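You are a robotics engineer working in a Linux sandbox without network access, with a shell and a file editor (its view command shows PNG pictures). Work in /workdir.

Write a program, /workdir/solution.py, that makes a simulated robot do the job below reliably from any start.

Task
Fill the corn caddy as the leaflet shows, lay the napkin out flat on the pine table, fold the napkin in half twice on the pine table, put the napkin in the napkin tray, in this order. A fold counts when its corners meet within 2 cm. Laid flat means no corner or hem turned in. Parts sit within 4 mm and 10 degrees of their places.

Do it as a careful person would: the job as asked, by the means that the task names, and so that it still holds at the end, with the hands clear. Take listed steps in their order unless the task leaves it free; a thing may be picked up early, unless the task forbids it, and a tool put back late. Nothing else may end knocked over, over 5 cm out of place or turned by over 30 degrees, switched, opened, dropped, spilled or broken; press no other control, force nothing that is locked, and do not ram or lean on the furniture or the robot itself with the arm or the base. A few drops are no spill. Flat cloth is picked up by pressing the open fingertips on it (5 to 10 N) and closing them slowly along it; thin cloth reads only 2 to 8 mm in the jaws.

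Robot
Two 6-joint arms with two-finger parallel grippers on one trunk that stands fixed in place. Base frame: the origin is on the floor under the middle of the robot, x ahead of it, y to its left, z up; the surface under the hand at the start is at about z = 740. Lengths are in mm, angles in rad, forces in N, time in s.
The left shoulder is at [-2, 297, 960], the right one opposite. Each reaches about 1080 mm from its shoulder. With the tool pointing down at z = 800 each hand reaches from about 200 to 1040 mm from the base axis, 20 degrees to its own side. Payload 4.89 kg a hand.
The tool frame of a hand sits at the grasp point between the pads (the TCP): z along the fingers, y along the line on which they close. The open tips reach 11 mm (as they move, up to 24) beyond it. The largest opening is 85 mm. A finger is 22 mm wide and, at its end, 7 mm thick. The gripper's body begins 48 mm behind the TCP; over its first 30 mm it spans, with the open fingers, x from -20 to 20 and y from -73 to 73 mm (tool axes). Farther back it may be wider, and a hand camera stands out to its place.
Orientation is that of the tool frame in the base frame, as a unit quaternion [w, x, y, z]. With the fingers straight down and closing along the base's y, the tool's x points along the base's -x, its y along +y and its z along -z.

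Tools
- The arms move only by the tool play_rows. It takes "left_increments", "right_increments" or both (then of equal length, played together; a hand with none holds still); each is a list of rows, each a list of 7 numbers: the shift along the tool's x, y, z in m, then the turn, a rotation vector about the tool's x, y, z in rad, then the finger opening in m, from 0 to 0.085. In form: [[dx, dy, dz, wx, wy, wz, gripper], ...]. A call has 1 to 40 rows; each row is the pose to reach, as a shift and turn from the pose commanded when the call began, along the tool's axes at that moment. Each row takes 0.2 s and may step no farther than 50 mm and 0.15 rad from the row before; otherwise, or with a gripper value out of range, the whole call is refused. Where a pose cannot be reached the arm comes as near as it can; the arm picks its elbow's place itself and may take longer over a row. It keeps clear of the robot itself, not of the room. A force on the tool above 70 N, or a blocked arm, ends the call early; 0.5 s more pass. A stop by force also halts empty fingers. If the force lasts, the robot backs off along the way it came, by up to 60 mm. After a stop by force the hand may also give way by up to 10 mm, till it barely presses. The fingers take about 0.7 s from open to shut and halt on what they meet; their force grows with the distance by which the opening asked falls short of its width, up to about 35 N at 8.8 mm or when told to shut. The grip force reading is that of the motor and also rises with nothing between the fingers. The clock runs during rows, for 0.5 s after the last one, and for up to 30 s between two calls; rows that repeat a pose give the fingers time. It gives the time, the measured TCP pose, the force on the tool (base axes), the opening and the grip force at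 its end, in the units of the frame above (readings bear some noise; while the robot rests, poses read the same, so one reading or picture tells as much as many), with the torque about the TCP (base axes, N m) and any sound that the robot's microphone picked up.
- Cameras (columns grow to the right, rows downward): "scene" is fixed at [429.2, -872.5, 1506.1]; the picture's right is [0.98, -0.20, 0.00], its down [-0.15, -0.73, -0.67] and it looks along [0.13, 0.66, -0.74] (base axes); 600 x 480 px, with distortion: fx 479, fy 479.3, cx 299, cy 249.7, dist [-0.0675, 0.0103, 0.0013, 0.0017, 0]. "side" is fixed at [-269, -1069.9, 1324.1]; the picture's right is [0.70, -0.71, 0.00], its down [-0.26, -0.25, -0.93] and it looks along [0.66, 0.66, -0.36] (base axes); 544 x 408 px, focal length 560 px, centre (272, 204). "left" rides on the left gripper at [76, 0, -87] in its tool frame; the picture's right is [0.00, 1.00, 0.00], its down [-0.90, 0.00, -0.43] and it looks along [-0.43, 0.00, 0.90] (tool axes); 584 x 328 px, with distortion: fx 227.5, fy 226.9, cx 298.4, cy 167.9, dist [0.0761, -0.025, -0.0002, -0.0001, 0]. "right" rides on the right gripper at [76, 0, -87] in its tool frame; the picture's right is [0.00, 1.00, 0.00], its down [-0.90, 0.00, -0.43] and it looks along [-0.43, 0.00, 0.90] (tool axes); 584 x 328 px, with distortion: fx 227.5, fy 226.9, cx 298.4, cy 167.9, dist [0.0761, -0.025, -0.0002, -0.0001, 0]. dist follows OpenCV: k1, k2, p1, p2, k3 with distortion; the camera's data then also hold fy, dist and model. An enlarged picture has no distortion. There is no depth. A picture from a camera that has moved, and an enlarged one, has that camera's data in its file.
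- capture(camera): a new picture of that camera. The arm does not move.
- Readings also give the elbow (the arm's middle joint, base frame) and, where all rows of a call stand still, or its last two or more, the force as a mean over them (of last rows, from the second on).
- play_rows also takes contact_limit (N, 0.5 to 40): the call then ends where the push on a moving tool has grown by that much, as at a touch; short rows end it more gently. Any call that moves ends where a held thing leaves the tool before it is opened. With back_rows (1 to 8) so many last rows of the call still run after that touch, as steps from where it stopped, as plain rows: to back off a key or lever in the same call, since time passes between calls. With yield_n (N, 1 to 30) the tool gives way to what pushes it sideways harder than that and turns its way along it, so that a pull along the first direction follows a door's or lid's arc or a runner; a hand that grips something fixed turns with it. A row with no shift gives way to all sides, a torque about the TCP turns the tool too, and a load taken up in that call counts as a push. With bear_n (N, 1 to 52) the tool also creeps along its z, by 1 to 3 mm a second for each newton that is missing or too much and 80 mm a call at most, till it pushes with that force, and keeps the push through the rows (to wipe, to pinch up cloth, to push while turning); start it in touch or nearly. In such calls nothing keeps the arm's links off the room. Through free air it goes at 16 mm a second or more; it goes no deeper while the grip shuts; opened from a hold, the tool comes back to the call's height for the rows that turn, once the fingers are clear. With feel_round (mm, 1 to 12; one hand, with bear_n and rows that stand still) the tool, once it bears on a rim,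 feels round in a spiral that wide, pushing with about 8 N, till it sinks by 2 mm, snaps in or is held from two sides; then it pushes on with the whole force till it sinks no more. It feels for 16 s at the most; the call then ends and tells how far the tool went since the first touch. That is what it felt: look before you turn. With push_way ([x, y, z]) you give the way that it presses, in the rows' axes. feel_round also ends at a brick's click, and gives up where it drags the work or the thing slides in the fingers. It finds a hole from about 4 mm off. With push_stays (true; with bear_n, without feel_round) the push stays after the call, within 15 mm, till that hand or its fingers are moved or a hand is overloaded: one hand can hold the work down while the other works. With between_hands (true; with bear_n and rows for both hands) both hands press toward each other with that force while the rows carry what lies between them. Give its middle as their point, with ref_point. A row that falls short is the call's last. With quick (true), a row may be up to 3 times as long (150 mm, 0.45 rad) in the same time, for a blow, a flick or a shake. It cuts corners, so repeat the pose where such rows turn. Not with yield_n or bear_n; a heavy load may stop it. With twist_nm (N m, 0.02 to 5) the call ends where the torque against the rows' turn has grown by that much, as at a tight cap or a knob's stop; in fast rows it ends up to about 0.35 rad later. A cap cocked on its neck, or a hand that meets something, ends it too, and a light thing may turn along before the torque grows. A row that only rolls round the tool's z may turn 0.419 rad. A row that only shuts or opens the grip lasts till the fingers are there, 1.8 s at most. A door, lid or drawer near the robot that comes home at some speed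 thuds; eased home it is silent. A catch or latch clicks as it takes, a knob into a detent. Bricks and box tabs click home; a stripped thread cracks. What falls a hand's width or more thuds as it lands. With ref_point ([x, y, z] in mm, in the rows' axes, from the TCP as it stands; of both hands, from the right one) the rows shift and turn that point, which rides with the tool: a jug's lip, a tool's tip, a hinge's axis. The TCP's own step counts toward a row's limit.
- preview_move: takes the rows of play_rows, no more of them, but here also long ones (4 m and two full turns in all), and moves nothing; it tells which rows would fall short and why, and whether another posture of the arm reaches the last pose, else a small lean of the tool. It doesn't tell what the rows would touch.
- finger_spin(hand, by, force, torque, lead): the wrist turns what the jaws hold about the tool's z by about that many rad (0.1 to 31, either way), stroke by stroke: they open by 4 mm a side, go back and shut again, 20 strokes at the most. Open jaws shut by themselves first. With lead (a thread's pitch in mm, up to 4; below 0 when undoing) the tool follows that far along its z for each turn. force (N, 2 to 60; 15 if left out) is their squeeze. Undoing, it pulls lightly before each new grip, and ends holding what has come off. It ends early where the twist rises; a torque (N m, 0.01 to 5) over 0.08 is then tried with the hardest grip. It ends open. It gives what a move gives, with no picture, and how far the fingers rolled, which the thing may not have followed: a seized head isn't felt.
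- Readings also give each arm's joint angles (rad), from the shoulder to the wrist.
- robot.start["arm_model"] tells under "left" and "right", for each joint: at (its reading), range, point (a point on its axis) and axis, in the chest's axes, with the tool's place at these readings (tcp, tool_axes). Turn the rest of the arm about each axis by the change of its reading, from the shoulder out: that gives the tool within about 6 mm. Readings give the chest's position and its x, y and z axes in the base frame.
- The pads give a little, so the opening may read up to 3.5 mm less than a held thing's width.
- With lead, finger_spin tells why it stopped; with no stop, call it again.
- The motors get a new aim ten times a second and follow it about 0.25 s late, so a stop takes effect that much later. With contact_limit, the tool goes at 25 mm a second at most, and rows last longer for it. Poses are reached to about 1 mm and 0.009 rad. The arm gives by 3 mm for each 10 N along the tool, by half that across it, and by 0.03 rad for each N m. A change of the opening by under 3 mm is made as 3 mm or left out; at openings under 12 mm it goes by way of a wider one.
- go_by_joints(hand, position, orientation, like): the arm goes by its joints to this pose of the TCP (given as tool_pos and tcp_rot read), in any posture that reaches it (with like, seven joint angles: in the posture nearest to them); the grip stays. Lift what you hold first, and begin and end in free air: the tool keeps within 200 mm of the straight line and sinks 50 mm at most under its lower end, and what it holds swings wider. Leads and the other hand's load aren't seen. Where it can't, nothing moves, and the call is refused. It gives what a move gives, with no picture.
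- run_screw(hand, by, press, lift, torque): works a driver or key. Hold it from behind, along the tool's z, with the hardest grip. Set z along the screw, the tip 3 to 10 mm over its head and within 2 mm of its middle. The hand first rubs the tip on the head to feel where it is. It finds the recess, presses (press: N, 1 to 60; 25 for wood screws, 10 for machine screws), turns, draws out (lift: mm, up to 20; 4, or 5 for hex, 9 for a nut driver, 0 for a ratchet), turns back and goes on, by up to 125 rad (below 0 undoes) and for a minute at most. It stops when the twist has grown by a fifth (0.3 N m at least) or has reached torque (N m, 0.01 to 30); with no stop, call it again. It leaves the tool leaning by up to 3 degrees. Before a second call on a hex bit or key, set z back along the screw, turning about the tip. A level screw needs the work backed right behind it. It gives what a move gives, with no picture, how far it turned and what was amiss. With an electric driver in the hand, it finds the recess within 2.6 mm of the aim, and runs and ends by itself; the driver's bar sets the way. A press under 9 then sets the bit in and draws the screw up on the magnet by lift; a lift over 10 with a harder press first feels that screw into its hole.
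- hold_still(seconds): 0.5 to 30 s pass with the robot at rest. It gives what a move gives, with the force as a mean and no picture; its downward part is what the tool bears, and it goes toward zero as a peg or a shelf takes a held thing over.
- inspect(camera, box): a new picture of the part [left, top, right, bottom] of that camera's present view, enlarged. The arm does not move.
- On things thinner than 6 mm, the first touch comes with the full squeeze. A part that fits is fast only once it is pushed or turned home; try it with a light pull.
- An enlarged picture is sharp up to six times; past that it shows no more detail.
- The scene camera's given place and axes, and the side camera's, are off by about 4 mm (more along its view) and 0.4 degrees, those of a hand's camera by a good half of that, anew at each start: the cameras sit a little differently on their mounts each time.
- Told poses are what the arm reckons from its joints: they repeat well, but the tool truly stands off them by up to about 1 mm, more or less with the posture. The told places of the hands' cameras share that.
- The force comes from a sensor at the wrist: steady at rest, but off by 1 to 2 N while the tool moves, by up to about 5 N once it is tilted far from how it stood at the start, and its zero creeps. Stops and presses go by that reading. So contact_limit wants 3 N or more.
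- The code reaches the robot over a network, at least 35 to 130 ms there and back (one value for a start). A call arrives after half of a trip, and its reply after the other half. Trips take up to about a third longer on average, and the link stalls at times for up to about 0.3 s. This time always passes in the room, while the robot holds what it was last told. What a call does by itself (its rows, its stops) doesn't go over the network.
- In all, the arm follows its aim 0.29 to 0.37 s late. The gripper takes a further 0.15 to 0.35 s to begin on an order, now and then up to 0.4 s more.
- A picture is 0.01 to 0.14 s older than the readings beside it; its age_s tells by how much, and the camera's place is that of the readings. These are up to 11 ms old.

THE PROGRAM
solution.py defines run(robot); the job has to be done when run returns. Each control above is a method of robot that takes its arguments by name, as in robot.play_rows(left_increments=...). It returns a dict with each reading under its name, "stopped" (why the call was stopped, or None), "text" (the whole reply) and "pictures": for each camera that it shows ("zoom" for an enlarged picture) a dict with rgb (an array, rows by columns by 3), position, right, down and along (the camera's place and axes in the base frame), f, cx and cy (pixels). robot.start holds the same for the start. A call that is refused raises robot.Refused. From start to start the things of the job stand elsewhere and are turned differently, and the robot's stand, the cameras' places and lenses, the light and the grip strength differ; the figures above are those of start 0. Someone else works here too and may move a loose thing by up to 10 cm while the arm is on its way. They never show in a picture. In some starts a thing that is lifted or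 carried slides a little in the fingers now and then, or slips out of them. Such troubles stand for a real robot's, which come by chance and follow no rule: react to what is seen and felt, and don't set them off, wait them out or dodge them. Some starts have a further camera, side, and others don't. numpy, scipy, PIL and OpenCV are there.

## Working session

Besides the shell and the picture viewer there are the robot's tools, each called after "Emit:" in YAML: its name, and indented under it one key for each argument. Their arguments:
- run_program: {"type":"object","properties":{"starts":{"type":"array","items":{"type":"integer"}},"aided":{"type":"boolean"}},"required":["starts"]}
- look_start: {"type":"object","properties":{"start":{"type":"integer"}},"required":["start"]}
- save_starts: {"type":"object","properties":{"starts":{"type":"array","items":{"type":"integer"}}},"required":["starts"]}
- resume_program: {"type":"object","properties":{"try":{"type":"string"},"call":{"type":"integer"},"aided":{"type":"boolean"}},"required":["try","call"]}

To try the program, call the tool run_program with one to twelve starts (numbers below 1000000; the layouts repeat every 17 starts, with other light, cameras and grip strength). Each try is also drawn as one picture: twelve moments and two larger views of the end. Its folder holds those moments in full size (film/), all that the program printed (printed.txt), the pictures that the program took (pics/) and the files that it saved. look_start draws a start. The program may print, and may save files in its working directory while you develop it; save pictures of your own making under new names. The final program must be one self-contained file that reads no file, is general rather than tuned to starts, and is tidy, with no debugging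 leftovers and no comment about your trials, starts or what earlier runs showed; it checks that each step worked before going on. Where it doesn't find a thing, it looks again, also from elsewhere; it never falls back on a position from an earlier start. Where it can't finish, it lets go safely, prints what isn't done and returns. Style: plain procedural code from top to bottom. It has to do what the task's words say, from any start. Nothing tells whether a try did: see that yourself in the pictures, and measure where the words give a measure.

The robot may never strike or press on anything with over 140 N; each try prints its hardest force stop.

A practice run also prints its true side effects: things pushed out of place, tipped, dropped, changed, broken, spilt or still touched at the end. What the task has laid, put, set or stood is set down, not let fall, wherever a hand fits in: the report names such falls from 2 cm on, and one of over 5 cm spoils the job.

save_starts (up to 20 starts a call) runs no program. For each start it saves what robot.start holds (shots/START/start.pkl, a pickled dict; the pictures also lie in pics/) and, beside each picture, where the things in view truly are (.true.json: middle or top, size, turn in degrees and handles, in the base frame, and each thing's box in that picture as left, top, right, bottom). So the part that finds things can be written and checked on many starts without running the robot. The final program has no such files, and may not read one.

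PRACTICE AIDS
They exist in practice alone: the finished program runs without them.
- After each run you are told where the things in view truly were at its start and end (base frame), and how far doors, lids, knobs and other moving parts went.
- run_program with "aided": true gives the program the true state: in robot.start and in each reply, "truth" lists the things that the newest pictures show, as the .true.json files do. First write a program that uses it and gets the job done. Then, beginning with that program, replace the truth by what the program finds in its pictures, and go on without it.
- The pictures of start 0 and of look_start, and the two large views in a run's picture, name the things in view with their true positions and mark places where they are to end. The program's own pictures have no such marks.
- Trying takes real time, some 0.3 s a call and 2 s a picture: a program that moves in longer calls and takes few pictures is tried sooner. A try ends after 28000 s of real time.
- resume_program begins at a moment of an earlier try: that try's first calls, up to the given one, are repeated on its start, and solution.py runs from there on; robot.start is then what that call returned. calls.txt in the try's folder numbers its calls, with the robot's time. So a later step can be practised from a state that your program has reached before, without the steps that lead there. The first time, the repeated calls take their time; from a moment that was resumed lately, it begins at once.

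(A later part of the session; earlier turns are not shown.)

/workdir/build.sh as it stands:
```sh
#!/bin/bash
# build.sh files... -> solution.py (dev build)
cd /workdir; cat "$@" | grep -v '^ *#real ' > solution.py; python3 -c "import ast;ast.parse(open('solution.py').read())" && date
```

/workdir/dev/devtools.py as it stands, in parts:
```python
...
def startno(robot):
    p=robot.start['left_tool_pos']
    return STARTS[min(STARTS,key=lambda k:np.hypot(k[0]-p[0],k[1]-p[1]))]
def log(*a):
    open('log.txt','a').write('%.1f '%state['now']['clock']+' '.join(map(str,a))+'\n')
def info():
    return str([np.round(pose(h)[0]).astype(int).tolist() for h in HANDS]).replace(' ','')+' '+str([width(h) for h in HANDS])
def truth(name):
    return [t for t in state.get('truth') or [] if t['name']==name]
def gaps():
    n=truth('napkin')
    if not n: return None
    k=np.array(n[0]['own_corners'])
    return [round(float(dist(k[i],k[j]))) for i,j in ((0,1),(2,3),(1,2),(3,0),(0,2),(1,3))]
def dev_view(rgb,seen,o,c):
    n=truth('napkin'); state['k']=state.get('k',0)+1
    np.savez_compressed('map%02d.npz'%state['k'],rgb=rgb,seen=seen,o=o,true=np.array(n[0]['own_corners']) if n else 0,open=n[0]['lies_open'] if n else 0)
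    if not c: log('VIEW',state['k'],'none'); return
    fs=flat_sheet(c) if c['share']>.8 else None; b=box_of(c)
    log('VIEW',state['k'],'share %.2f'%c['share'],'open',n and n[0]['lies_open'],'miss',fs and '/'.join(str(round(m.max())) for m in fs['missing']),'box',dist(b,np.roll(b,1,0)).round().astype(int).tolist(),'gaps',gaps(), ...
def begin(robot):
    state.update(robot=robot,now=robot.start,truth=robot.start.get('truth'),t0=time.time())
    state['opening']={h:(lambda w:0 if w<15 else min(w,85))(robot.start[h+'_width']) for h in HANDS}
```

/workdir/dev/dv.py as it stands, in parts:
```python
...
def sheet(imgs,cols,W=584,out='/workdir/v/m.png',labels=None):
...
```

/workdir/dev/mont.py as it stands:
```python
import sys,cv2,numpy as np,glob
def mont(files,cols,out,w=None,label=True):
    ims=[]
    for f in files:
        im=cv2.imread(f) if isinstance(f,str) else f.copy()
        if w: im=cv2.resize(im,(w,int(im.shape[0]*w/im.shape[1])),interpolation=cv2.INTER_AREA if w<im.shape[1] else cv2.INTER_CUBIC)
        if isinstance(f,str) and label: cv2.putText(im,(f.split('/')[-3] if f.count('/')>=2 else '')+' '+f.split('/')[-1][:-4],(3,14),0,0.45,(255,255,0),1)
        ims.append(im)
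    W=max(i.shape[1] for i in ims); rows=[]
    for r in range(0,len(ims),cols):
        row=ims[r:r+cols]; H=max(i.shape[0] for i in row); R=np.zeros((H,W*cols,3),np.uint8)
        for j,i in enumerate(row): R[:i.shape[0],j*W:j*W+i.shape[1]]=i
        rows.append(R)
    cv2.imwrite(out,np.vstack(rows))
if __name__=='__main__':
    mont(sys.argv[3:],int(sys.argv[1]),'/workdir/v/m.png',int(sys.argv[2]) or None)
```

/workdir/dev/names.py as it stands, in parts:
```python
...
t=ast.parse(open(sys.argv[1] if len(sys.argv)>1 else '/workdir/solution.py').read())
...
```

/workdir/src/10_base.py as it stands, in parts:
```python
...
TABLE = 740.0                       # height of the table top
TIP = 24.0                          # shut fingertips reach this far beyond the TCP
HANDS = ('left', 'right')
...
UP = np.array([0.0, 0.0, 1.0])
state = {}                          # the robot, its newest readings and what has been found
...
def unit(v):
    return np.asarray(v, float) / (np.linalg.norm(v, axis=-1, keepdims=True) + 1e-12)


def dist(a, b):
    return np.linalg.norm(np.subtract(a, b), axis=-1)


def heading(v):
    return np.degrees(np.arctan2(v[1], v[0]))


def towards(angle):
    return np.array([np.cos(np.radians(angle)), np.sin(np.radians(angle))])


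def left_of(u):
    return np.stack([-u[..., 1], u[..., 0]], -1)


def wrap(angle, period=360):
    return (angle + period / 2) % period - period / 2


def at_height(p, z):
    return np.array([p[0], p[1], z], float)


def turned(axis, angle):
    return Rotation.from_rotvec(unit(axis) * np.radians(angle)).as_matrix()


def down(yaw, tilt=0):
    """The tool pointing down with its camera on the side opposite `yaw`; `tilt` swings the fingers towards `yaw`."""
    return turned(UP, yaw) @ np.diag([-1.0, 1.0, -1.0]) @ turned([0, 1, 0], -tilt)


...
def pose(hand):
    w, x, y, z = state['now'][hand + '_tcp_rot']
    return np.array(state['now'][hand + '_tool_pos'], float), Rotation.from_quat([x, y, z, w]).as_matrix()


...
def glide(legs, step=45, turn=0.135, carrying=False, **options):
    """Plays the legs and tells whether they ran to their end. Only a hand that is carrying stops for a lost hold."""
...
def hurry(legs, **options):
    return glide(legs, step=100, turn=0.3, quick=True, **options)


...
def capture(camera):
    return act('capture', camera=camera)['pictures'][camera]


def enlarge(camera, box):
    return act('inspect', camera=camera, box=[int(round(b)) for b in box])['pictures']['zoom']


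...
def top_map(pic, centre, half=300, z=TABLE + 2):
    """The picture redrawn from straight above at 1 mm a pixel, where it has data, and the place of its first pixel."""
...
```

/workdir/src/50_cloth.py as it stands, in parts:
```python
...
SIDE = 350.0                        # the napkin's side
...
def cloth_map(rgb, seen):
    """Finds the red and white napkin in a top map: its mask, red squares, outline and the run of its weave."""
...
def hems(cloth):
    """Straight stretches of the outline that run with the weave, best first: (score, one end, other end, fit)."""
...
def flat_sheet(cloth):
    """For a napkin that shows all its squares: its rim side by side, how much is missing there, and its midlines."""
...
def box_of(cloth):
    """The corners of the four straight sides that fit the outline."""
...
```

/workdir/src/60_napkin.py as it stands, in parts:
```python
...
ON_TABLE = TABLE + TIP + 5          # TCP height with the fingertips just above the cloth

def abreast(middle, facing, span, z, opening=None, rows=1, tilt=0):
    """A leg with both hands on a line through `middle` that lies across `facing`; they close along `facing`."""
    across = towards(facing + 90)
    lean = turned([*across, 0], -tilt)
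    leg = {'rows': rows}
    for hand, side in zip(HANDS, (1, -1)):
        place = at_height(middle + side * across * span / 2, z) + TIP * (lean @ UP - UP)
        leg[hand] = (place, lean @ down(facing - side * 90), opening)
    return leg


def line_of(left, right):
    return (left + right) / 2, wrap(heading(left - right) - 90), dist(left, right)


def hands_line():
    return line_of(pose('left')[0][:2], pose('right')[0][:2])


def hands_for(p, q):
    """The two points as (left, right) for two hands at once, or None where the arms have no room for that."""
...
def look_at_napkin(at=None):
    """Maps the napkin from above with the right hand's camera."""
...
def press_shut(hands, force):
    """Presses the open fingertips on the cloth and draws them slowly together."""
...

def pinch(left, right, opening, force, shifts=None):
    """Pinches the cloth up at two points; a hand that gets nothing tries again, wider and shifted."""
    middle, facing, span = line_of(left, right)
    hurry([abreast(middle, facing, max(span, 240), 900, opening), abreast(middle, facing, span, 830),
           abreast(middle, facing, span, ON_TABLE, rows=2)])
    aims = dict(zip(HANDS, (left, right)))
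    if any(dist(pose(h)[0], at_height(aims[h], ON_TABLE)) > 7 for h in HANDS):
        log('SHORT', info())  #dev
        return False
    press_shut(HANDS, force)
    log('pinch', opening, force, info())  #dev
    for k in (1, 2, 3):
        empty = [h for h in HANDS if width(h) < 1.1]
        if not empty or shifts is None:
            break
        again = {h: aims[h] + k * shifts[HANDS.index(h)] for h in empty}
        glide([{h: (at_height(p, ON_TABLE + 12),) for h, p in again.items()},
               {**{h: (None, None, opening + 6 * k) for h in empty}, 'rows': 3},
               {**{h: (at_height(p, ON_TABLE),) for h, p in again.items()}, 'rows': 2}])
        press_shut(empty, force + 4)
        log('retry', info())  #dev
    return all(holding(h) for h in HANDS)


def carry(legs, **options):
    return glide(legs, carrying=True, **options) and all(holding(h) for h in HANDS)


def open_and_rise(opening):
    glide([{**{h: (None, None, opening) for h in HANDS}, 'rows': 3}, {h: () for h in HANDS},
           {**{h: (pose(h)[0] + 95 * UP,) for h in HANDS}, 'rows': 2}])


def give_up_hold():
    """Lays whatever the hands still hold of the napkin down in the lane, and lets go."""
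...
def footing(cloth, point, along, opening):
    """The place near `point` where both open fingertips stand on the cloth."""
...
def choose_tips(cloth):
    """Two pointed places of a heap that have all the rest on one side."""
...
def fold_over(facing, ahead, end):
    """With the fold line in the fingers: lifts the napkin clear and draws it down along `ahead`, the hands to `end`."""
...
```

```bash
cd /workdir && ls runs | tr '\n' ' ' | cut -c1-3000; for d in runs/018* runs/019* runs/020*; do echo == $d; cat $d/log.txt | cut -c1-200; done; cat dev/maps.py; cat dev/mm.py; cat dev/logs.sh
```

```text
002_start0 003_start0 004_start0 004_start1 004_start2 004_start3 006_start0 006_start1 006_start2 006_start3 006_start4 006_start5 006_start6 006_start7 006_start8 006_start9 007_start4 008_start0 008_start10 008_start11 008_start12 008_start13 008_start14 008_start16 008_start2 008_start3 008_start6 008_start7 008_start8 009_start0 009_start10 009_start11 009_start12 009_start13 009_start14 009_start16 009_start2 009_start3 009_start6 009_start7 009_start8 010_start0 010_start10 010_start11 010_start12 010_start13 010_start14 010_start16 010_start2 010_start3 010_start6 010_start7 010_start8 011_start11 012_start11 013_start11 014_start11 015_start11 016_start11 017_start0 017_start10 017_start11 017_start12 017_start13 017_start14 017_start16 017_start2 017_start3 017_start6 017_start7 017_start8 018_start11 019_start11 020_start11 021_start0 021_start1 021_start10 021_start11 021_start13 021_start14 021_start15 021_start16 021_start4 021_start5 021_start7 021_start9 022_start0 022_start4 023_start1 023_start10 023_start11 023_start13 023_start14 023_start15 023_start16 023_start17 023_start21 023_start5 023_start7 023_start9 024_start11 
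== runs/018_start11
82.8 V 0
83.8 VIEW 1 share 0.50 open 0.49 miss None box [171, 352, 173, 348] gaps [345, 344, 3, 6, 348, 341] z [1, 11, 12, 2] real 4
95.9 F [[420,68,770],[420,-79,766]] [41.5, 4.0]
99.5 H [[419,-12,766],[419,-160,766]] [4.7, 4.0]
100.6 up [[418,-14,798],[418,-159,798]] [4.3, 4.0]
103.7 hang [[560,70,939],[560,-70,940]] [4.3, 4.0]
106.1 laid [[315,69,771],[315,-72,771]] [4.7, 4.3]
110.5 VIEW 2 share 0.26 open 0.26 miss None box [178, 172, 181, 175] gaps [9, 18, 14, 5, 20, 6] z [2, 2, 1, 4] real 176
== runs/019_start11
82.8 V 1
83.8 VIEW 1 share 0.50 open 0.49 miss None box [171, 352, 173, 348] gaps [345, 344, 3, 6, 348, 341] z [1, 11, 12, 2] real 2
95.7 F [[420,68,770],[420,-79,766]] [41.5, 3.7]
99.3 H [[419,-12,766],[419,-160,766]] [3.1, 3.7]
100.9 up [[418,-14,796],[418,-159,796]] [1.9, 3.7]
104.0 hang [[561,68,940],[560,-70,940]] [1.9, 3.7]
106.4 laid [[314,71,771],[314,-72,772]] [1.9, 4.3]
111.3 VIEW 2 share 0.26 open 0.25 miss None box [177, 176, 180, 178] gaps [9, 18, 13, 3, 20, 7] z [2, 1, 1, 4] real 218
== runs/020_start11
82.8 V 2
83.8 VIEW 1 share 0.50 open 0.49 miss None box [171, 352, 173, 348] gaps [345, 344, 3, 6, 348, 341] z [1, 11, 12, 2] real 4
90.0 F [[420,73,770],[420,-61,766]] [41.5, 1.9]
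96.6 H [[420,72,765],[419,-67,766]] [7.8, 1.9]
97.6 up [[420,71,798],[420,-66,800]] [7.8, 1.9]
100.7 hang [[560,64,939],[560,-67,940]] [7.8, 1.9]
103.1 laid [[315,66,770],[315,-68,770]] [7.8, 1.9]
112.1 VIEW 2 share 0.31 open 0.31 miss None box [182, 189, 223, 257] gaps [99, 14, 131, 127, 136, 132] z [1, 1, 1, 1] real 242
import numpy as np,cv2,sys,glob
sys.path.insert(0,'/workdir/dev')
from mont import mont
run=sys.argv[1]; cols=int(sys.argv[2]); W=int(sys.argv[3]); first=int(sys.argv[4]); ims=[]
for s in sys.argv[5:]:
    fs=sorted(glob.glob(f'runs/{run}_start{s}/map*.npz'))[first:][:cols]
    for f in fs:
        d=np.load(f); im=np.ascontiguousarray(d['rgb'][50:550,50:550,::-1])
        im=np.uint8(np.clip(im*(200/np.percentile(im,95)),0,255))
        cv2.putText(im,f'{s}:{f[-6:-4]} {float(d["open"]):.2f}',(5,490),0,1,(255,255,255),2); ims.append(im)
    ims+=[np.zeros((500,500,3),np.uint8)]*(cols-len(fs))
mont(ims,cols,'v/m.png',W)
import numpy as np,cv2,sys
sys.path.insert(0,'/workdir/dev')
from mont import mont
cols,W,half=map(int,sys.argv[1:4]); ims=[]
for f in sys.argv[4:]:
    if f.endswith('png'): ims.append(cv2.imread(f)); continue
    d=np.load(f); im=np.ascontiguousarray(d['rgb'][...,::-1]); t=d['true']
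    im=np.uint8(np.clip(im*(200/np.percentile(im,95)),0,255))
    g=cv2.cvtColor(im,cv2.COLOR_BGR2LAB)[...,1]; ys,xs=np.nonzero(g>np.median(g)+20); cx,cy=int(np.median(xs)),int(np.median(ys))
    k=W/(2*half); M=np.float32([[k,0,W/2-k*cx],[0,k,W/2-k*cy]]); im=cv2.warpAffine(im,M,(W,W),flags=cv2.INTER_CUBIC)
    if np.ndim(t):
        for i,p in enumerate(t): cv2.circle(im,tuple(int(v) for v in M@np.r_[p[:2]-d['o'],1]),4,[(255,0,0),(0,160,0),(0,0,0),(255,255,0)][i],-1)
    cv2.putText(im,f[5:-4].replace('start','s'),(5,W-8),0,.6,(255,255,255),2); ims.append(im)
mont(ims,cols,'v/m.png',W)
#!/bin/bash
# usage: logs.sh RUN  -> compact one-line-per-pass log
for d in $(ls -d runs/$1_start* | sort -t t -k3 -n); do echo "== ${d##*_}: $(sed -E 's/^[0-9.]+ //; s/\[\[[^]]*\](, \[[^]]*\])*\] ?//g; s/stopped play_rows stopped in row [0-9]+ /!/; s/the held thing left the tool.*/slip/; s/the force on the tool changed.*/F/; s/ hand\)://; s/VIEW [0-9]+ /\n  /' $d/log.txt | tr '\n' ' ' | sed 's/   /\n  /g')"; done
```

```bash
cd /workdir && for d in runs/017*; do echo == $d; grep -E "VIEW|pull|FOLD|TRAY|LOST" $d/log.txt | cut -c1-110 | sed 's/share //; s/ box.*//' | tr '\n' '|'; echo; done | cut -c1-700
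```

```text
== runs/017_start0
2.2 PREVIEW {'stopped': None, 'text': 'left hand would fall short: row 2, 3 (row 2: the arm would meet the oth|4.2 VIEW 1 0.23 open 0.22 miss None|30.7 VIEW 2 0.54 open 0.52 miss None|53.6 VIEW 3 0.85 open 0.82 miss None|77.6 VIEW 4 0.94 open 0.92 miss 7/7/31/31|77.6 pull|84.8 VIEW 5 0.99 open 0.97 miss 4/6/9/9|84.8 FOLD1|109.4 VIEW 6 0.51 open 0.49 miss None|109.4 FOLD2|120.4 LOST [[570,35,766],[568,-107,766]] [2.0, 5.2]|127.0 VIEW 7 0.48 open 0.47 miss None|127.0 FOLD2|150.1 VIEW 8 0.26 open 0.25 miss None|150.1 TRAY|169.5 VIEW 9 0.27 open 0.27 miss None|
== runs/017_start10
4.1 VIEW 1 0.22 open 0.22 miss None|31.8 VIEW 2 0.34 open 0.32 miss None|62.1 VIEW 3 0.60 open 0.57 miss None|87.2 VIEW 4 0.90 open 0.87 miss 4/17/25/28|87.2 pull|94.3 VIEW 5 0.93 open 0.9 miss 6/5/25/29|96.7 LOST [[300,-243,900],[614,-226,903]] [35.6, 35.6]|101.4 VIEW 6 0.93 open 0.9 miss 5/6/26/28|120.8 VIEW 7 0.88 open 0.86 miss None|
== runs/017_start11
3.9 VIEW 1 0.24 open 0.24 miss None|29.0 VIEW 2 0.43 open 0.41 miss None|53.0 VIEW 3 0.65 open 0.63 miss None|78.5 VIEW 4 0.85 open 0.82 miss None|104.8 VIEW 5 0.81 open 0.78 miss None|130.5 VIEW 6 0.85 open 0.83 miss None|
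== runs/017_start12
4.1 VIEW 1 0.23 open 0.22 miss None|29.8 VIEW 2 0.49 open 0.48 miss None|56.1 VIEW 3 0.88 open 0.83 miss None|56.1 pull|63.2 VIEW 4 0.98 open 0.93 miss 6/2/46/46|85.2 VIEW 5 0.93 open 0.9 miss None|85.2 pull|92.2 VIEW 6 0.97 open 0.94 miss 11/4/28/28|114.9 VIEW 7 0.92 open 0.89 miss None|114.9 pull|122.5 VIEW 8 0.95 open 0.92 miss None|145.8 VIEW 9 0.95 open 0.91 miss None|
== runs/017_start13
4.0 VIEW 1 0.22 open 0.22 miss None|29.3 VIEW 2 0.30 open 0.29 miss None|53.5 VIEW 3 0.87 open 0.86 miss None|53.5 pull|60.6 VIEW 4 0.96 open 0.96 miss 8/7/7/7|60.6 FOLD1|81.4 VIEW 5 0.50 open 0.5 miss None|81.4 FOLD2|103.8 VIEW 6 0.27 open 0.27 miss None|
== runs/017_start14
4.2 VIEW 1 0.23 open 0.23 miss None|33.4 VIEW 2 0.86 open 0.83 miss None|54.7 VIEW 3 0.96 open 0.95 miss 11/6/33/33|54.7 pull|61.9 VIEW 4 1.00 open 1.0 miss 6/6/5/5|61.9 FOLD1|80.5 VIEW 5 0.51 open 0.5 miss None|80.5 FOLD2|104.0 VIEW 6 0.27 open 0.26 miss None|104.0 TRAY|132.5 VIEW 7 0.26 open 0.26 miss None|
== runs/017_start16
4.1 VIEW 1 0.23 open 0.22 miss None|30.1 VIEW 2 0.65 open 0.64 miss None|51.7 VIEW 3 0.84 open 0.82 miss None|73.7 VIEW 4 0.95 open 0.94 miss 1/21/21/5|73.7 pull|80.7 VIEW 5 0.98 open 0.97 miss 3/2/6/6|80.7 FOLD1|105.0 VIEW 6 0.50 open 0.51 miss None|105.0 FOLD2|126.1 VIEW 7 0.30 open 0.3 miss None|
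== runs/017_start2
4.2 VIEW 1 0.22 open 0.22 miss None|32.9 VIEW 2 0.38 open 0.35 miss None|55.9 VIEW 3 0.73 open 0.71 miss None|76.8 VIEW 4 0.95 open 0.92 miss 48/9/12/48|76.8 pull|84.2 VIEW 5 1.02 open 0.98 miss 9/9/7/7|84.2 FOLD1|106.2 VIEW 6 0.51 open 0.5 miss None|106.2 FOLD2|130.8 VIEW 7 0.31 open 0.31 miss None|
== runs/017_start3
4.8 VIEW 1 0.22 open 0.22 miss None|35.8 VIEW 2 0.47 open 0.45 miss None|61.2 VIEW 3 0.66 open 0.63 miss None|85.0 VIEW 4 0.86 open 0.83 miss None|115.7 VIEW 5 0.91 open 0.89 miss None|
== runs/017_start6
3.9 VIEW 1 0.22 open 0.22 miss None|32.1 VIEW 2 0.52 open 0.51 miss None|61.0 VIEW 3 0.86 open 0.85 miss None|85.0 VIEW 4 0.86 open 0.85 miss None|85.0 pull|92.4 VIEW 5 0.93 open 0.91 miss None|114.6 VIEW 6 0.91 open 0.9 miss 31/6/37/37|114.6 pull|121.7 VIEW 7 0.97 open 0.97 miss 5/7/28/28|135.1 LOST [[669,112,912],[664,-204,912]] [2.4, 0.0]|145.1 VIEW 8 0.43 open 0.43 miss None|
== runs/017_start7
4.2 VIEW 1 0.24 open 0.23 miss None|29.8 VIEW 2 0.38 open 0.36 miss None|56.8 VIEW 3 0.65 open 0.63 miss None|86.5 VIEW 4 0.89 open 0.86 miss None|86.5 pull|93.5 VIEW 5 0.98 open 0.95 miss 6/6/48/48|116.0 VIEW 6 0.91 open 0.89 miss None|116.0 pull|124.9 VIEW 7 0.93 open 0.92 miss None|150.3 VIEW 8 0.93 open 0.91 miss None|
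== runs/017_start8
4.0 VIEW 1 0.23 open 0.23 miss None|30.2 VIEW 2 0.55 open 0.54 miss None|54.7 VIEW 3 0.90 open 0.88 miss None|54.7 pull|63.6 VIEW 4 0.98 open 0.96 miss 6/5/18/18|86.1 VIEW 5 0.89 open 0.88 miss None|86.1 pull|93.8 VIEW 6 0.95 open 0.93 miss 4/38/38/11|119.7 VIEW 7 0.91 open 0.89 miss None|119.7 pull|126.8 VIEW 8 0.92 open 0.91 miss None|151.9 VIEW 9 0.93 open 0.91 miss None|
```

```bash
cd /workdir && python3 dev/maps.py 017 6 300 2 12 7 8 6 11 && ls runs/017_start12 runs/017_start12/film runs/017_start12/pics | head -60
```

```text
runs/017_start12:
calls.txt
film
film.png
log.txt
map01.npz
map02.npz
map03.npz
map04.npz
map05.npz
map06.npz
map07.npz
map08.npz
map09.npz
pics
printed.txt
solution.py

runs/017_start12/film:
00_0s.png
01_17s.png
02_25s.png
03_43s.png
04_56s.png
05_74s.png
06_81s.png
07_92s.png
08_110s.png
09_125s.png
10_133s.png
11_146s.png

runs/017_start12/pics:
000_left.json
000_left.png
000_right.json
000_right.png
000_scene.json
000_scene.png
000_side.json
000_side.png
002_right.json
002_right.png
003_left.json
003_left.png
005_zoom.json
005_zoom.png
016_zoom.json
016_zoom.png
028_zoom.json
028_zoom.png
034_zoom.json
034_zoom.png
043_zoom.json
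043_zoom.png
049_zoom.json
049_zoom.png
059_zoom.json
059_zoom.png
065_zoom.json
```

View /workdir/v/m.png

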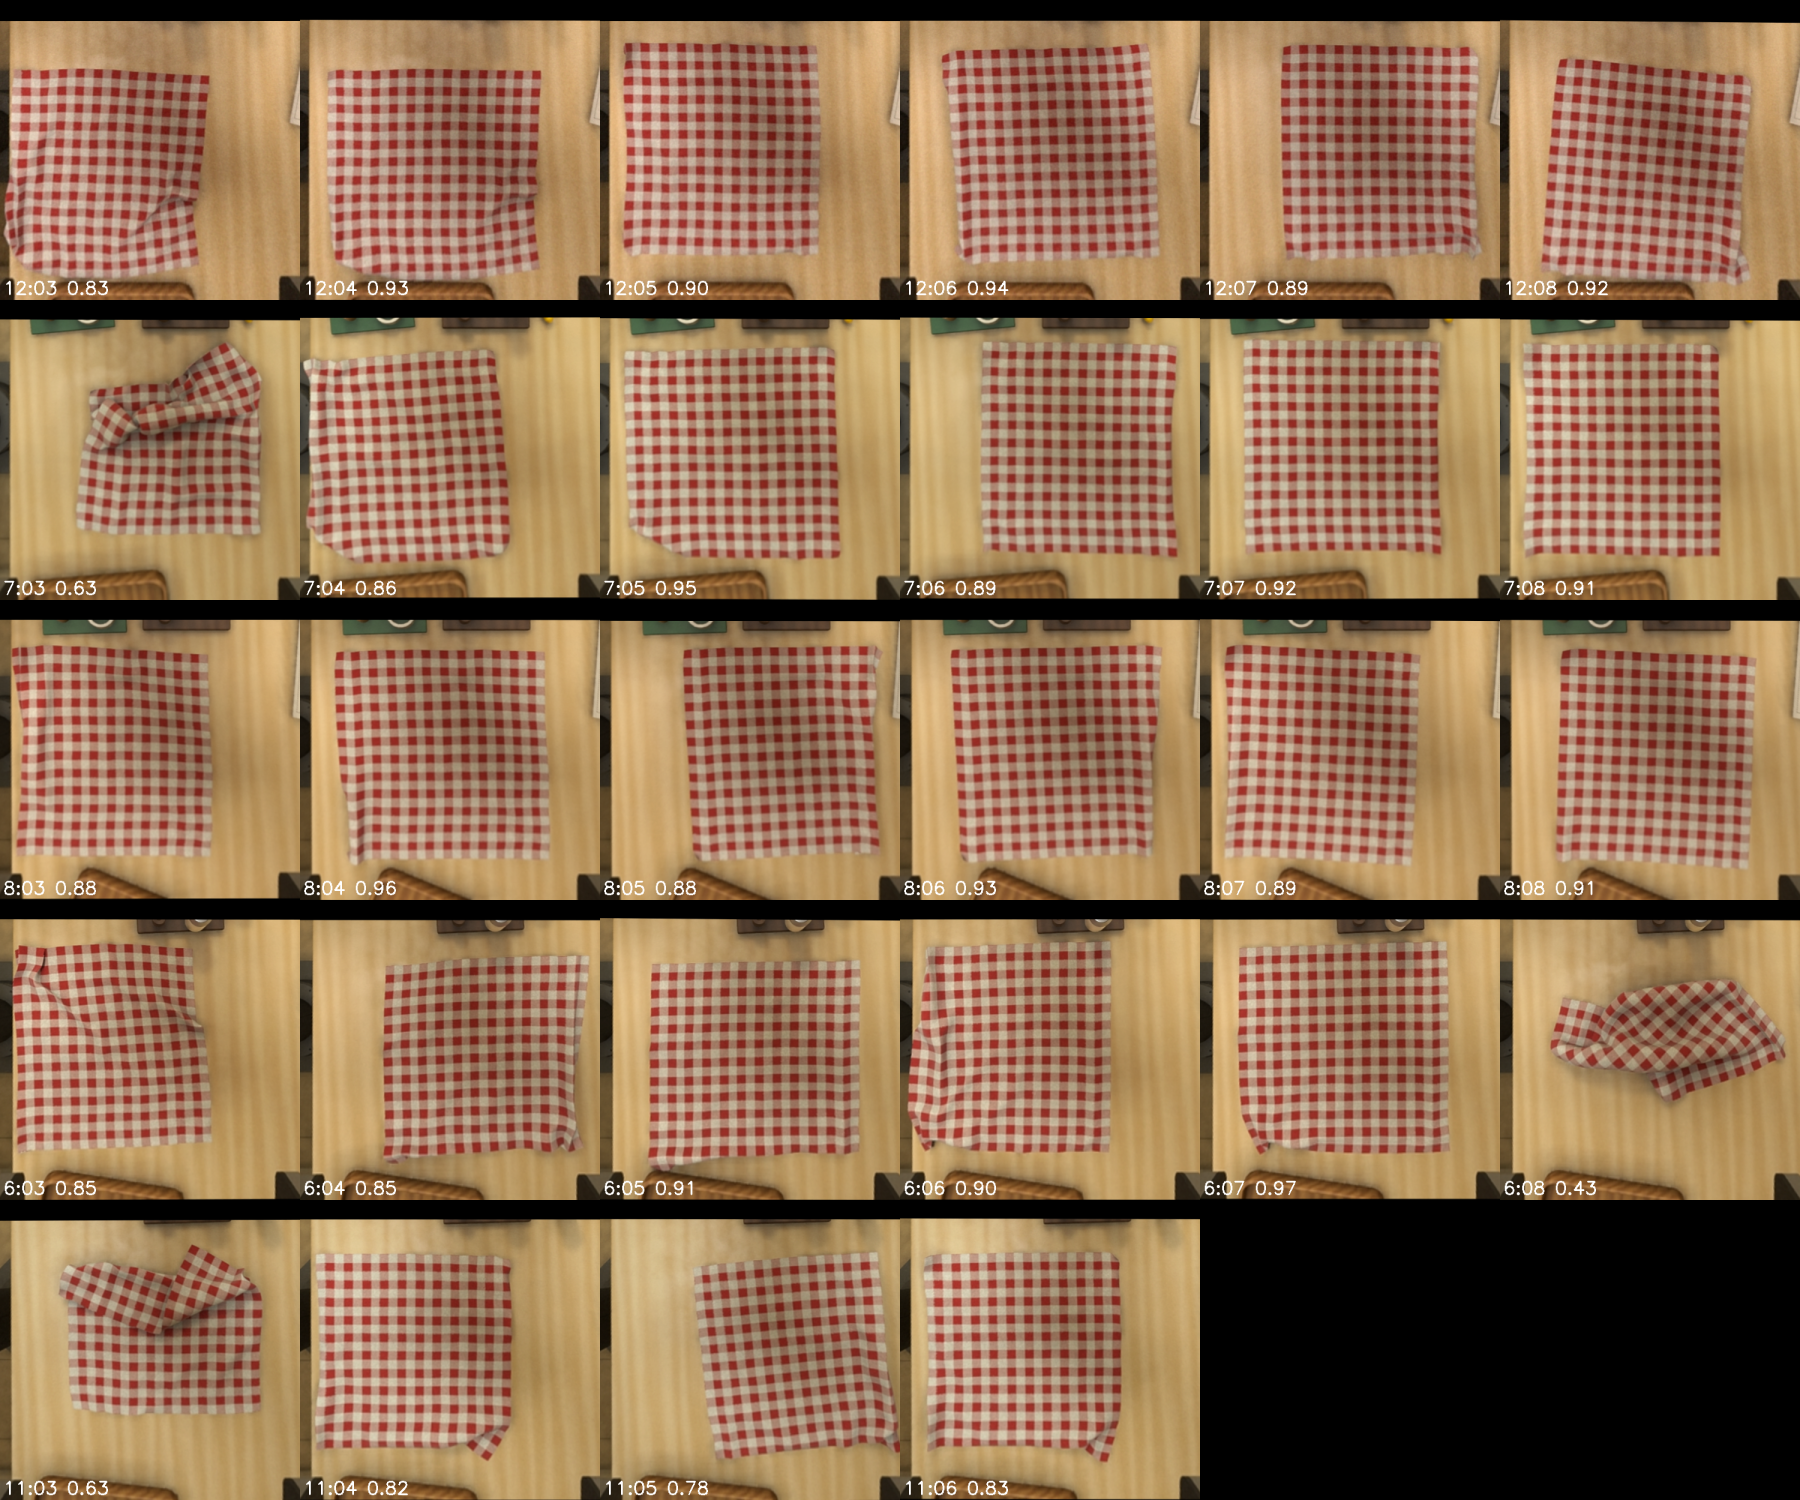

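```bash
cd /workdir && cp src/60_napkin.py dev/nap_v1.py && python3 - <<'EOF'
s=open('src/60_napkin.py').read()
a=s.index('def abreast'); b=s.index('def line_of')
s=s[:a]+'''def abreast(middle, facing, span, z, opening=None, rows=1, tilt=0):
    """A leg with the fingertips of both hands on a line through `middle` that lies across `facing`."""
    across = towards(facing + 90)
    leg = {'rows': rows}
    for hand, side, grip in zip(HANDS, (1, -1), state['grips']):
        R = turned([*across, 0], -tilt) @ turned(UP, facing) @ grip
        leg[hand] = (at_height(middle + side * across * span / 2, z - TIP) - TIP * R[:, 2], R, opening)
    return leg


'''+s[b:]
s=s.replace("return line_of(pose('left')[0][:2], pose('right')[0][:2])","return line_of(*[(p + TIP * R[:, 2])[:2] for p, R in map(pose, HANDS)])")
s=s.replace('''def pinch(left, right, opening, force, shifts=None):
    """Pinches the cloth up at two points; a hand that gets nothing tries again, wider and shifted."""
    middle, facing, span = line_of(left, right)
    hurry([abreast(middle, facing, max(span, 240), 900, opening), abreast(middle, facing, span, 830),
           abreast(middle, facing, span, ON_TABLE, rows=2)])
    aims = dict(zip(HANDS, (left, right)))
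    if any(dist(pose(h)[0], at_height(aims[h], ON_TABLE)) > 7 for h in HANDS):
        log('SHORT', info())  #dev
        return False
''','''def come_down(left, right, opening, grips=(down(-90), down(90)), clear=0):
    """Brings the fingertips to just above two points of the cloth, and tells whether they got there."""
    state['grips'] = grips
    middle, facing, span = line_of(left, right)
    goal = abreast(middle, facing, span, ON_TABLE + clear, rows=2)
    hurry([abreast(middle, facing, max(span, 240), 900, opening), abreast(middle, facing, span, 830), goal])
    if not all(dist(pose(h)[0], goal[h][0]) < 7 for h in HANDS): log('SHORT', info())  #dev
    return all(dist(pose(h)[0], goal[h][0]) < 7 for h in HANDS)


def pinch(left, right, opening, force, shifts=None):
    """Pinches the cloth up at two points; a hand that gets nothing tries again, wider and shifted."""
    if not come_down(left, right, opening):
        return False
    aims = dict(zip(HANDS, (left, right)))
''')
open('src/60_napkin.py','w').write(s)
EOF
cat > dev/e12.py <<'EOF'
def shot(tag):
    p=enlarge('left',[150,100,446,270]); cv2.imwrite('s%02d_%s.jpg'%(state['k'],tag),p['rgb'][...,::-1])
def choose_hem(cloth, last_way, V):
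    best = None
    for score, a, b, fit in hems(cloth) if cloth['share'] > 0.33 else []:
        along = unit(b - a); inward = left_of(along)
        score *= (0.9 if inward[0] * last_way > 0.7 else 1) * (0.97 if abs(along[1]) < 0.6 else 1)
        if score > (best[0] if best else 120):
            long = dist(a,b) > 280 and cloth['share']>.6
            opening, flap = [(40,44),(42,66),(32,25)][V] if long else (44,31)
            points = hands_for(footing(cloth, a + 13 * along + flap*inward, along, opening), footing(cloth, b - 13 * along + flap*inward, along, opening))
            if points: best = score, points, opening, (dist(a, b) > 315 and fit > 0.9), flap if long else 0
    return best and best[1:]
def spread(cloth, points, opening, whole_side, flap=0):
    along = unit(points[0] - points[1])
    inward = left_of(along) * np.sign((cloth['middle'] + cloth['origin'] - points[0]) @ left_of(along))
    if not pinch(*points, opening, 8 if flap else 10, (3 * inward - 4 * along, 3 * inward + 4 * along)):
        give_up_hold(); return 0
    middle, facing, span = hands_line()
    way = 1 if inward @ towards(facing) > 0 else -1
    lane = state['lane']; X=np.array([way,0.])
    if whole_side: top, start = TABLE+TIP+SIDE-flap-opening/2+45, lane + 200*X
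    else: top, start = 1190, lane + (-45,0) + 155*X
    start[0]=min(start[0],815)
    rise = middle + 90 * inward
    rise[0] = np.clip(rise[0], lane[0] - 200, lane[0] + 140)
    held = carry([abreast(middle + 20 * inward, facing, span - 5, 830, rows=2), abreast(rise, 0.7 * facing, span - 6, min(1060,top-20)),
                  abreast(start, 0, max(span - 7, 150), top)], step=70, turn=0.22, quick=True)
    if held and not whole_side:
        glide([abreast(start, 0, SIDE - 5, top)], contact_limit=3); span = hands_line()[2] - 6; log('stretch', info())
    if not flap:
        end=lane+(-20,0)-190*X
        if not (held and carry([abreast(start, 0, span - 4, min(top, 1150) - 15, rows=2), abreast(end + 35*X, 0, span - 4, 795), abreast(end, 0, span - 3, ON_TABLE, rows=2)])):
            give_up_hold(); return 0
        open_and_rise(opening + 10); return -way
    below=flap-opening/2; low=TABLE+TIP+below+25; over=lane-(150-below)*X+(0 if whole_side else -15,0)-(0 if whole_side else 20)*X
    if not (held and carry([abreast(start, 0, span - 4, min(top, 1150) - 15, rows=2), abreast(over + 40*X, 0, span - 3, low+10), abreast(over, 0, span - 2, low, rows=2)])):
        give_up_hold(); return 0
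    shot('a'); end=over+(below+30)*X
    glide([abreast(end,0,span-2,ON_TABLE,rows=4)]); shot('b')
    if flap<30: open_and_rise(opening+10); return -way
    glide([abreast(end,0,span-2,ON_TABLE,rows=3),abreast(end,0,span,ON_TABLE,opening+6,rows=6)],bear_n=4); shot('c')
    z=pose('left')[0][2]
    glide([abreast(end-(below+45)*X,0,span+10,z,rows=6)],bear_n=4)
    hurry([{h: (pose(h)[0] + 90 * UP,) for h in HANDS}])
    return -way
def unroll(cloth, way):
    box = box_of(cloth) + cloth['origin']
    points = hands_for(*[p + 32 * unit(box.mean(0) - p) for p in box[np.argsort(way * box[:, 0])[:2]]])
    if not points: return
    middle, facing, span = line_of(*points)
    pull = np.clip(-60 * way, state['lane'][0] - 218 - box[:, 0].min(), None)
    come_down(*points,0)
    glide([{h: () for h in HANDS}, abreast(middle + (pull, 0), facing, span + 14, ON_TABLE, rows=6)], bear_n=5)
    hurry([{h: (pose(h)[0] + 90 * UP,) for h in HANDS}])
def first_fold(cloth, sheet):
    points = hands_for(*max(sheet['midlines'], key=lambda line: abs(line[0, 0] - line[1, 0])) + cloth['origin'])
    if not points: return False
    along = unit(points[0] - points[1])
    if pinch(*points, 42, 12, (-4 * along, 4 * along)): fold_over(90 * np.sign(hands_line()[1]), towards(-90), state['lane'] + (-15, -45))
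    else: give_up_hold()
def slide_shut(move,force):
    opening=state['opening']['left']; gaps_=[opening,*np.linspace(opening,13,int((opening-13)/3.3)+1)[1:],0,0,0]
    legs=[{h:() for h in HANDS}]; n=len(gaps_)
    for k,g in enumerate(gaps_):
        d=np.r_[move,0]*(k+1)/n
        legs.append({'right':(pose('right')[0]+d+unit(d)*1.5,),'left':(pose('left')[0]+d,None,g)})
    glide(legs+[{h:() for h in HANDS}]*2,bear_n=force)
def second_fold(c,way):
    box=box_of(c)+c['origin']; k=int(dist(box[0],box[1])<dist(box[1],box[2]))
    ends=sorted([(box[k]+box[k+1])/2,(box[k+2]+box[(k+3)%4])/2],key=lambda p:-p[1]); along=unit(ends[0]-ends[1])
    come_down(ends[0]-along*14,ends[1]+along*10,42,clear=1)
    press_shut(['right'],8); log('F',info())
    slide_shut(-along*80,7); log('H',info()); m,f,s=hands_line()
    glide([abreast(m,f,s-4,800,rows=2)]); log('up',info()); shot('f')
    fold_over(0,np.array([way,0.]),state['lane']+(-20+100*way,30))
def into_tray(cloth, way, T):
    box = box_of(cloth) + cloth['origin']
    a, b = sorted(box[np.argsort(-way * box[:, 0])[:2]],key=lambda p:-p[1])
    along = unit(a - b); inward = left_of(along) * np.sign(-way * left_of(along)[0])
    if T==0:
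        inset=24; come_down(a-14*along+inset*inward,b+12*along+inset*inward,42,clear=4)
        press_shut(['right'],8); log('F',info()); slide_shut(-along*80,7)
    else:
        inset=17; w=36; l,r=a-(w/2+8)*along+13*inward,b+18*along+21*inward
        twist=turned(UP,wrap(heading(along)-heading(l-r)))
        come_down(l,r,w,(twist@down(0),twist@turned([1,0,0],20)@down(90)),clear=5)
        press_shut(['right'],8); log('F',info())
        gs=[w,*np.linspace(w,13,8)[1:],0,0,0]; p=pose('left')[0]
        glide([{'left':()}]*2+[{'left':(p-np.r_[along,0]*(w-max(g,4))/2,None,g)} for g in gs],bear_n=10)
    log('H',info()); middle, was, span = hands_line()
    glide([abreast(middle+5*inward,was,span-4,800,rows=2)]); log('up',info()); shot('t')
    centre, facing = state['tray']
    ahead = way * towards(facing); lean = -way * 35; facing+=wrap(was-heading(along)+90); off=(16 if T else 0)*towards(facing-90)
    def over_tray(along, z, tilt=0, rows=1, slack=6):
        return abreast(centre + off + along * ahead, facing, span - slack, z, None, rows, tilt)
    held = carry([abreast(middle + 10 * inward, was, span - 6, 815), abreast(middle + 70 * inward, was, span - 7, 965),
                  over_tray(-135, 965, lean), over_tray(-135, 915, lean, 3)])
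    log('hang', held, info()); cv2.imwrite('hang.jpg',capture('scene')['rgb'][...,::-1])
    held = held and carry([over_tray(-90, 905, lean * 0.9, 2), over_tray(-40, 875, lean * 0.6, 2), over_tray(0, 825, lean * 0.2, 2),
                           over_tray(45, 795, 0, 2, 4), over_tray(88-inset, 790, 0, 2, 4), over_tray(78-inset, ON_TABLE + 7, 0, 2, 2)])
    log('in', held, info()); open_and_rise(36)
def run(robot):
    begin(robot); no=startno(robot); state['grips']=(down(-90),down(90))
    i=[0,2,3,6,7,8,10,11,12,13,14,16].index(no)
    T=truth('pine table')[0]['top']; E=T[0]-395; b=truth('seasoning board')[0]
    hurry([{'left':([E+230,T[1]+480,1100],down(-90),85),'right':([E+230,T[1]-180,1100],down(90),85)},{'right':()}])
    capture('right'); capture('left')
    tr=[t for t in truth('napkin tray') if 'top' in t][0]; state['tray']=np.array(tr['top'][:2]),wrap(tr['yaw'],90)
    y1=(tr['top'][1]-110*(abs(np.cos(np.radians(tr['yaw'])))+abs(np.sin(np.radians(tr['yaw']))))-8)
    state['lane']=np.array([E+230,(b['centre'][1]+120+y1)/2])
    lay=1 if tr['top'][0]<415 else -1
    way=0; pulled=True; V=i%3; tried=0
    while True:
        c=look_at_napkin(); fs=c['share']>.8 and flat_sheet(c); flat=fs and fs['missing'].max()<=13; T=time.time()-state['t0']
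        if (flat and (tried>=2 or T>750)) or T>1150: break
        if not pulled and c['share']>.86 and not flat: log('pull'); unroll(c,way); pulled=True; continue
        ch=choose_hem(c,-way,V) or choose_tips(c); log('PASS',ch[1:])
        way=spread(c,*ch); pulled=not way
        if len(ch)>3 and ch[3]: V=(V+1)%3; tried+=1
    if not (fs and fs['missing'].max()<=22): return
    log('FOLD1'); first_fold(c,fs); c=look_at_napkin()
    if not 0.43<c['share']<0.56: return
    log('FOLD2'); second_fold(c,lay); c=look_at_napkin()
    if not 0.2<c['share']<0.3 or max(gaps())>70: return
    log('TRAY',i%2); into_tray(c,lay,i%2); t=state['tray'][0]
    hurry([{'right':(at_height(state['lane']+(0,-200),1000),down(90),85),'left':([t[0],t[1]+52,1050],down(-90),85)},{'left':()}])
    rgb,seen,o=top_map(enlarge('left',[105,0,490,216]),t,z=748.); dev_view(rgb,seen,o,cloth_map(rgb,seen))
EOF
./build.sh src/10_base.py src/50_cloth.py src/60_napkin.py dev/devtools.py dev/e12.py && python3 dev/names.py | head; python3 - <<'EOF'
import sys; sys.path.insert(0,'/workdir')
import solution as S, numpy as np
R=S.turned([1,0,0],20)@S.down(90); print(R[:,2], S.down(0)[:,1])
EOF
```

```text
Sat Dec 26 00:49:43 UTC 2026
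twice choose_hem
twice spread
twice unroll
twice first_fold
twice second_fold
twice into_tray
unused ['optimize', 'playable', 'on_plane', 'json', 'os']
[ 0.          0.34202014 -0.93969262] [0. 1. 0.]
```

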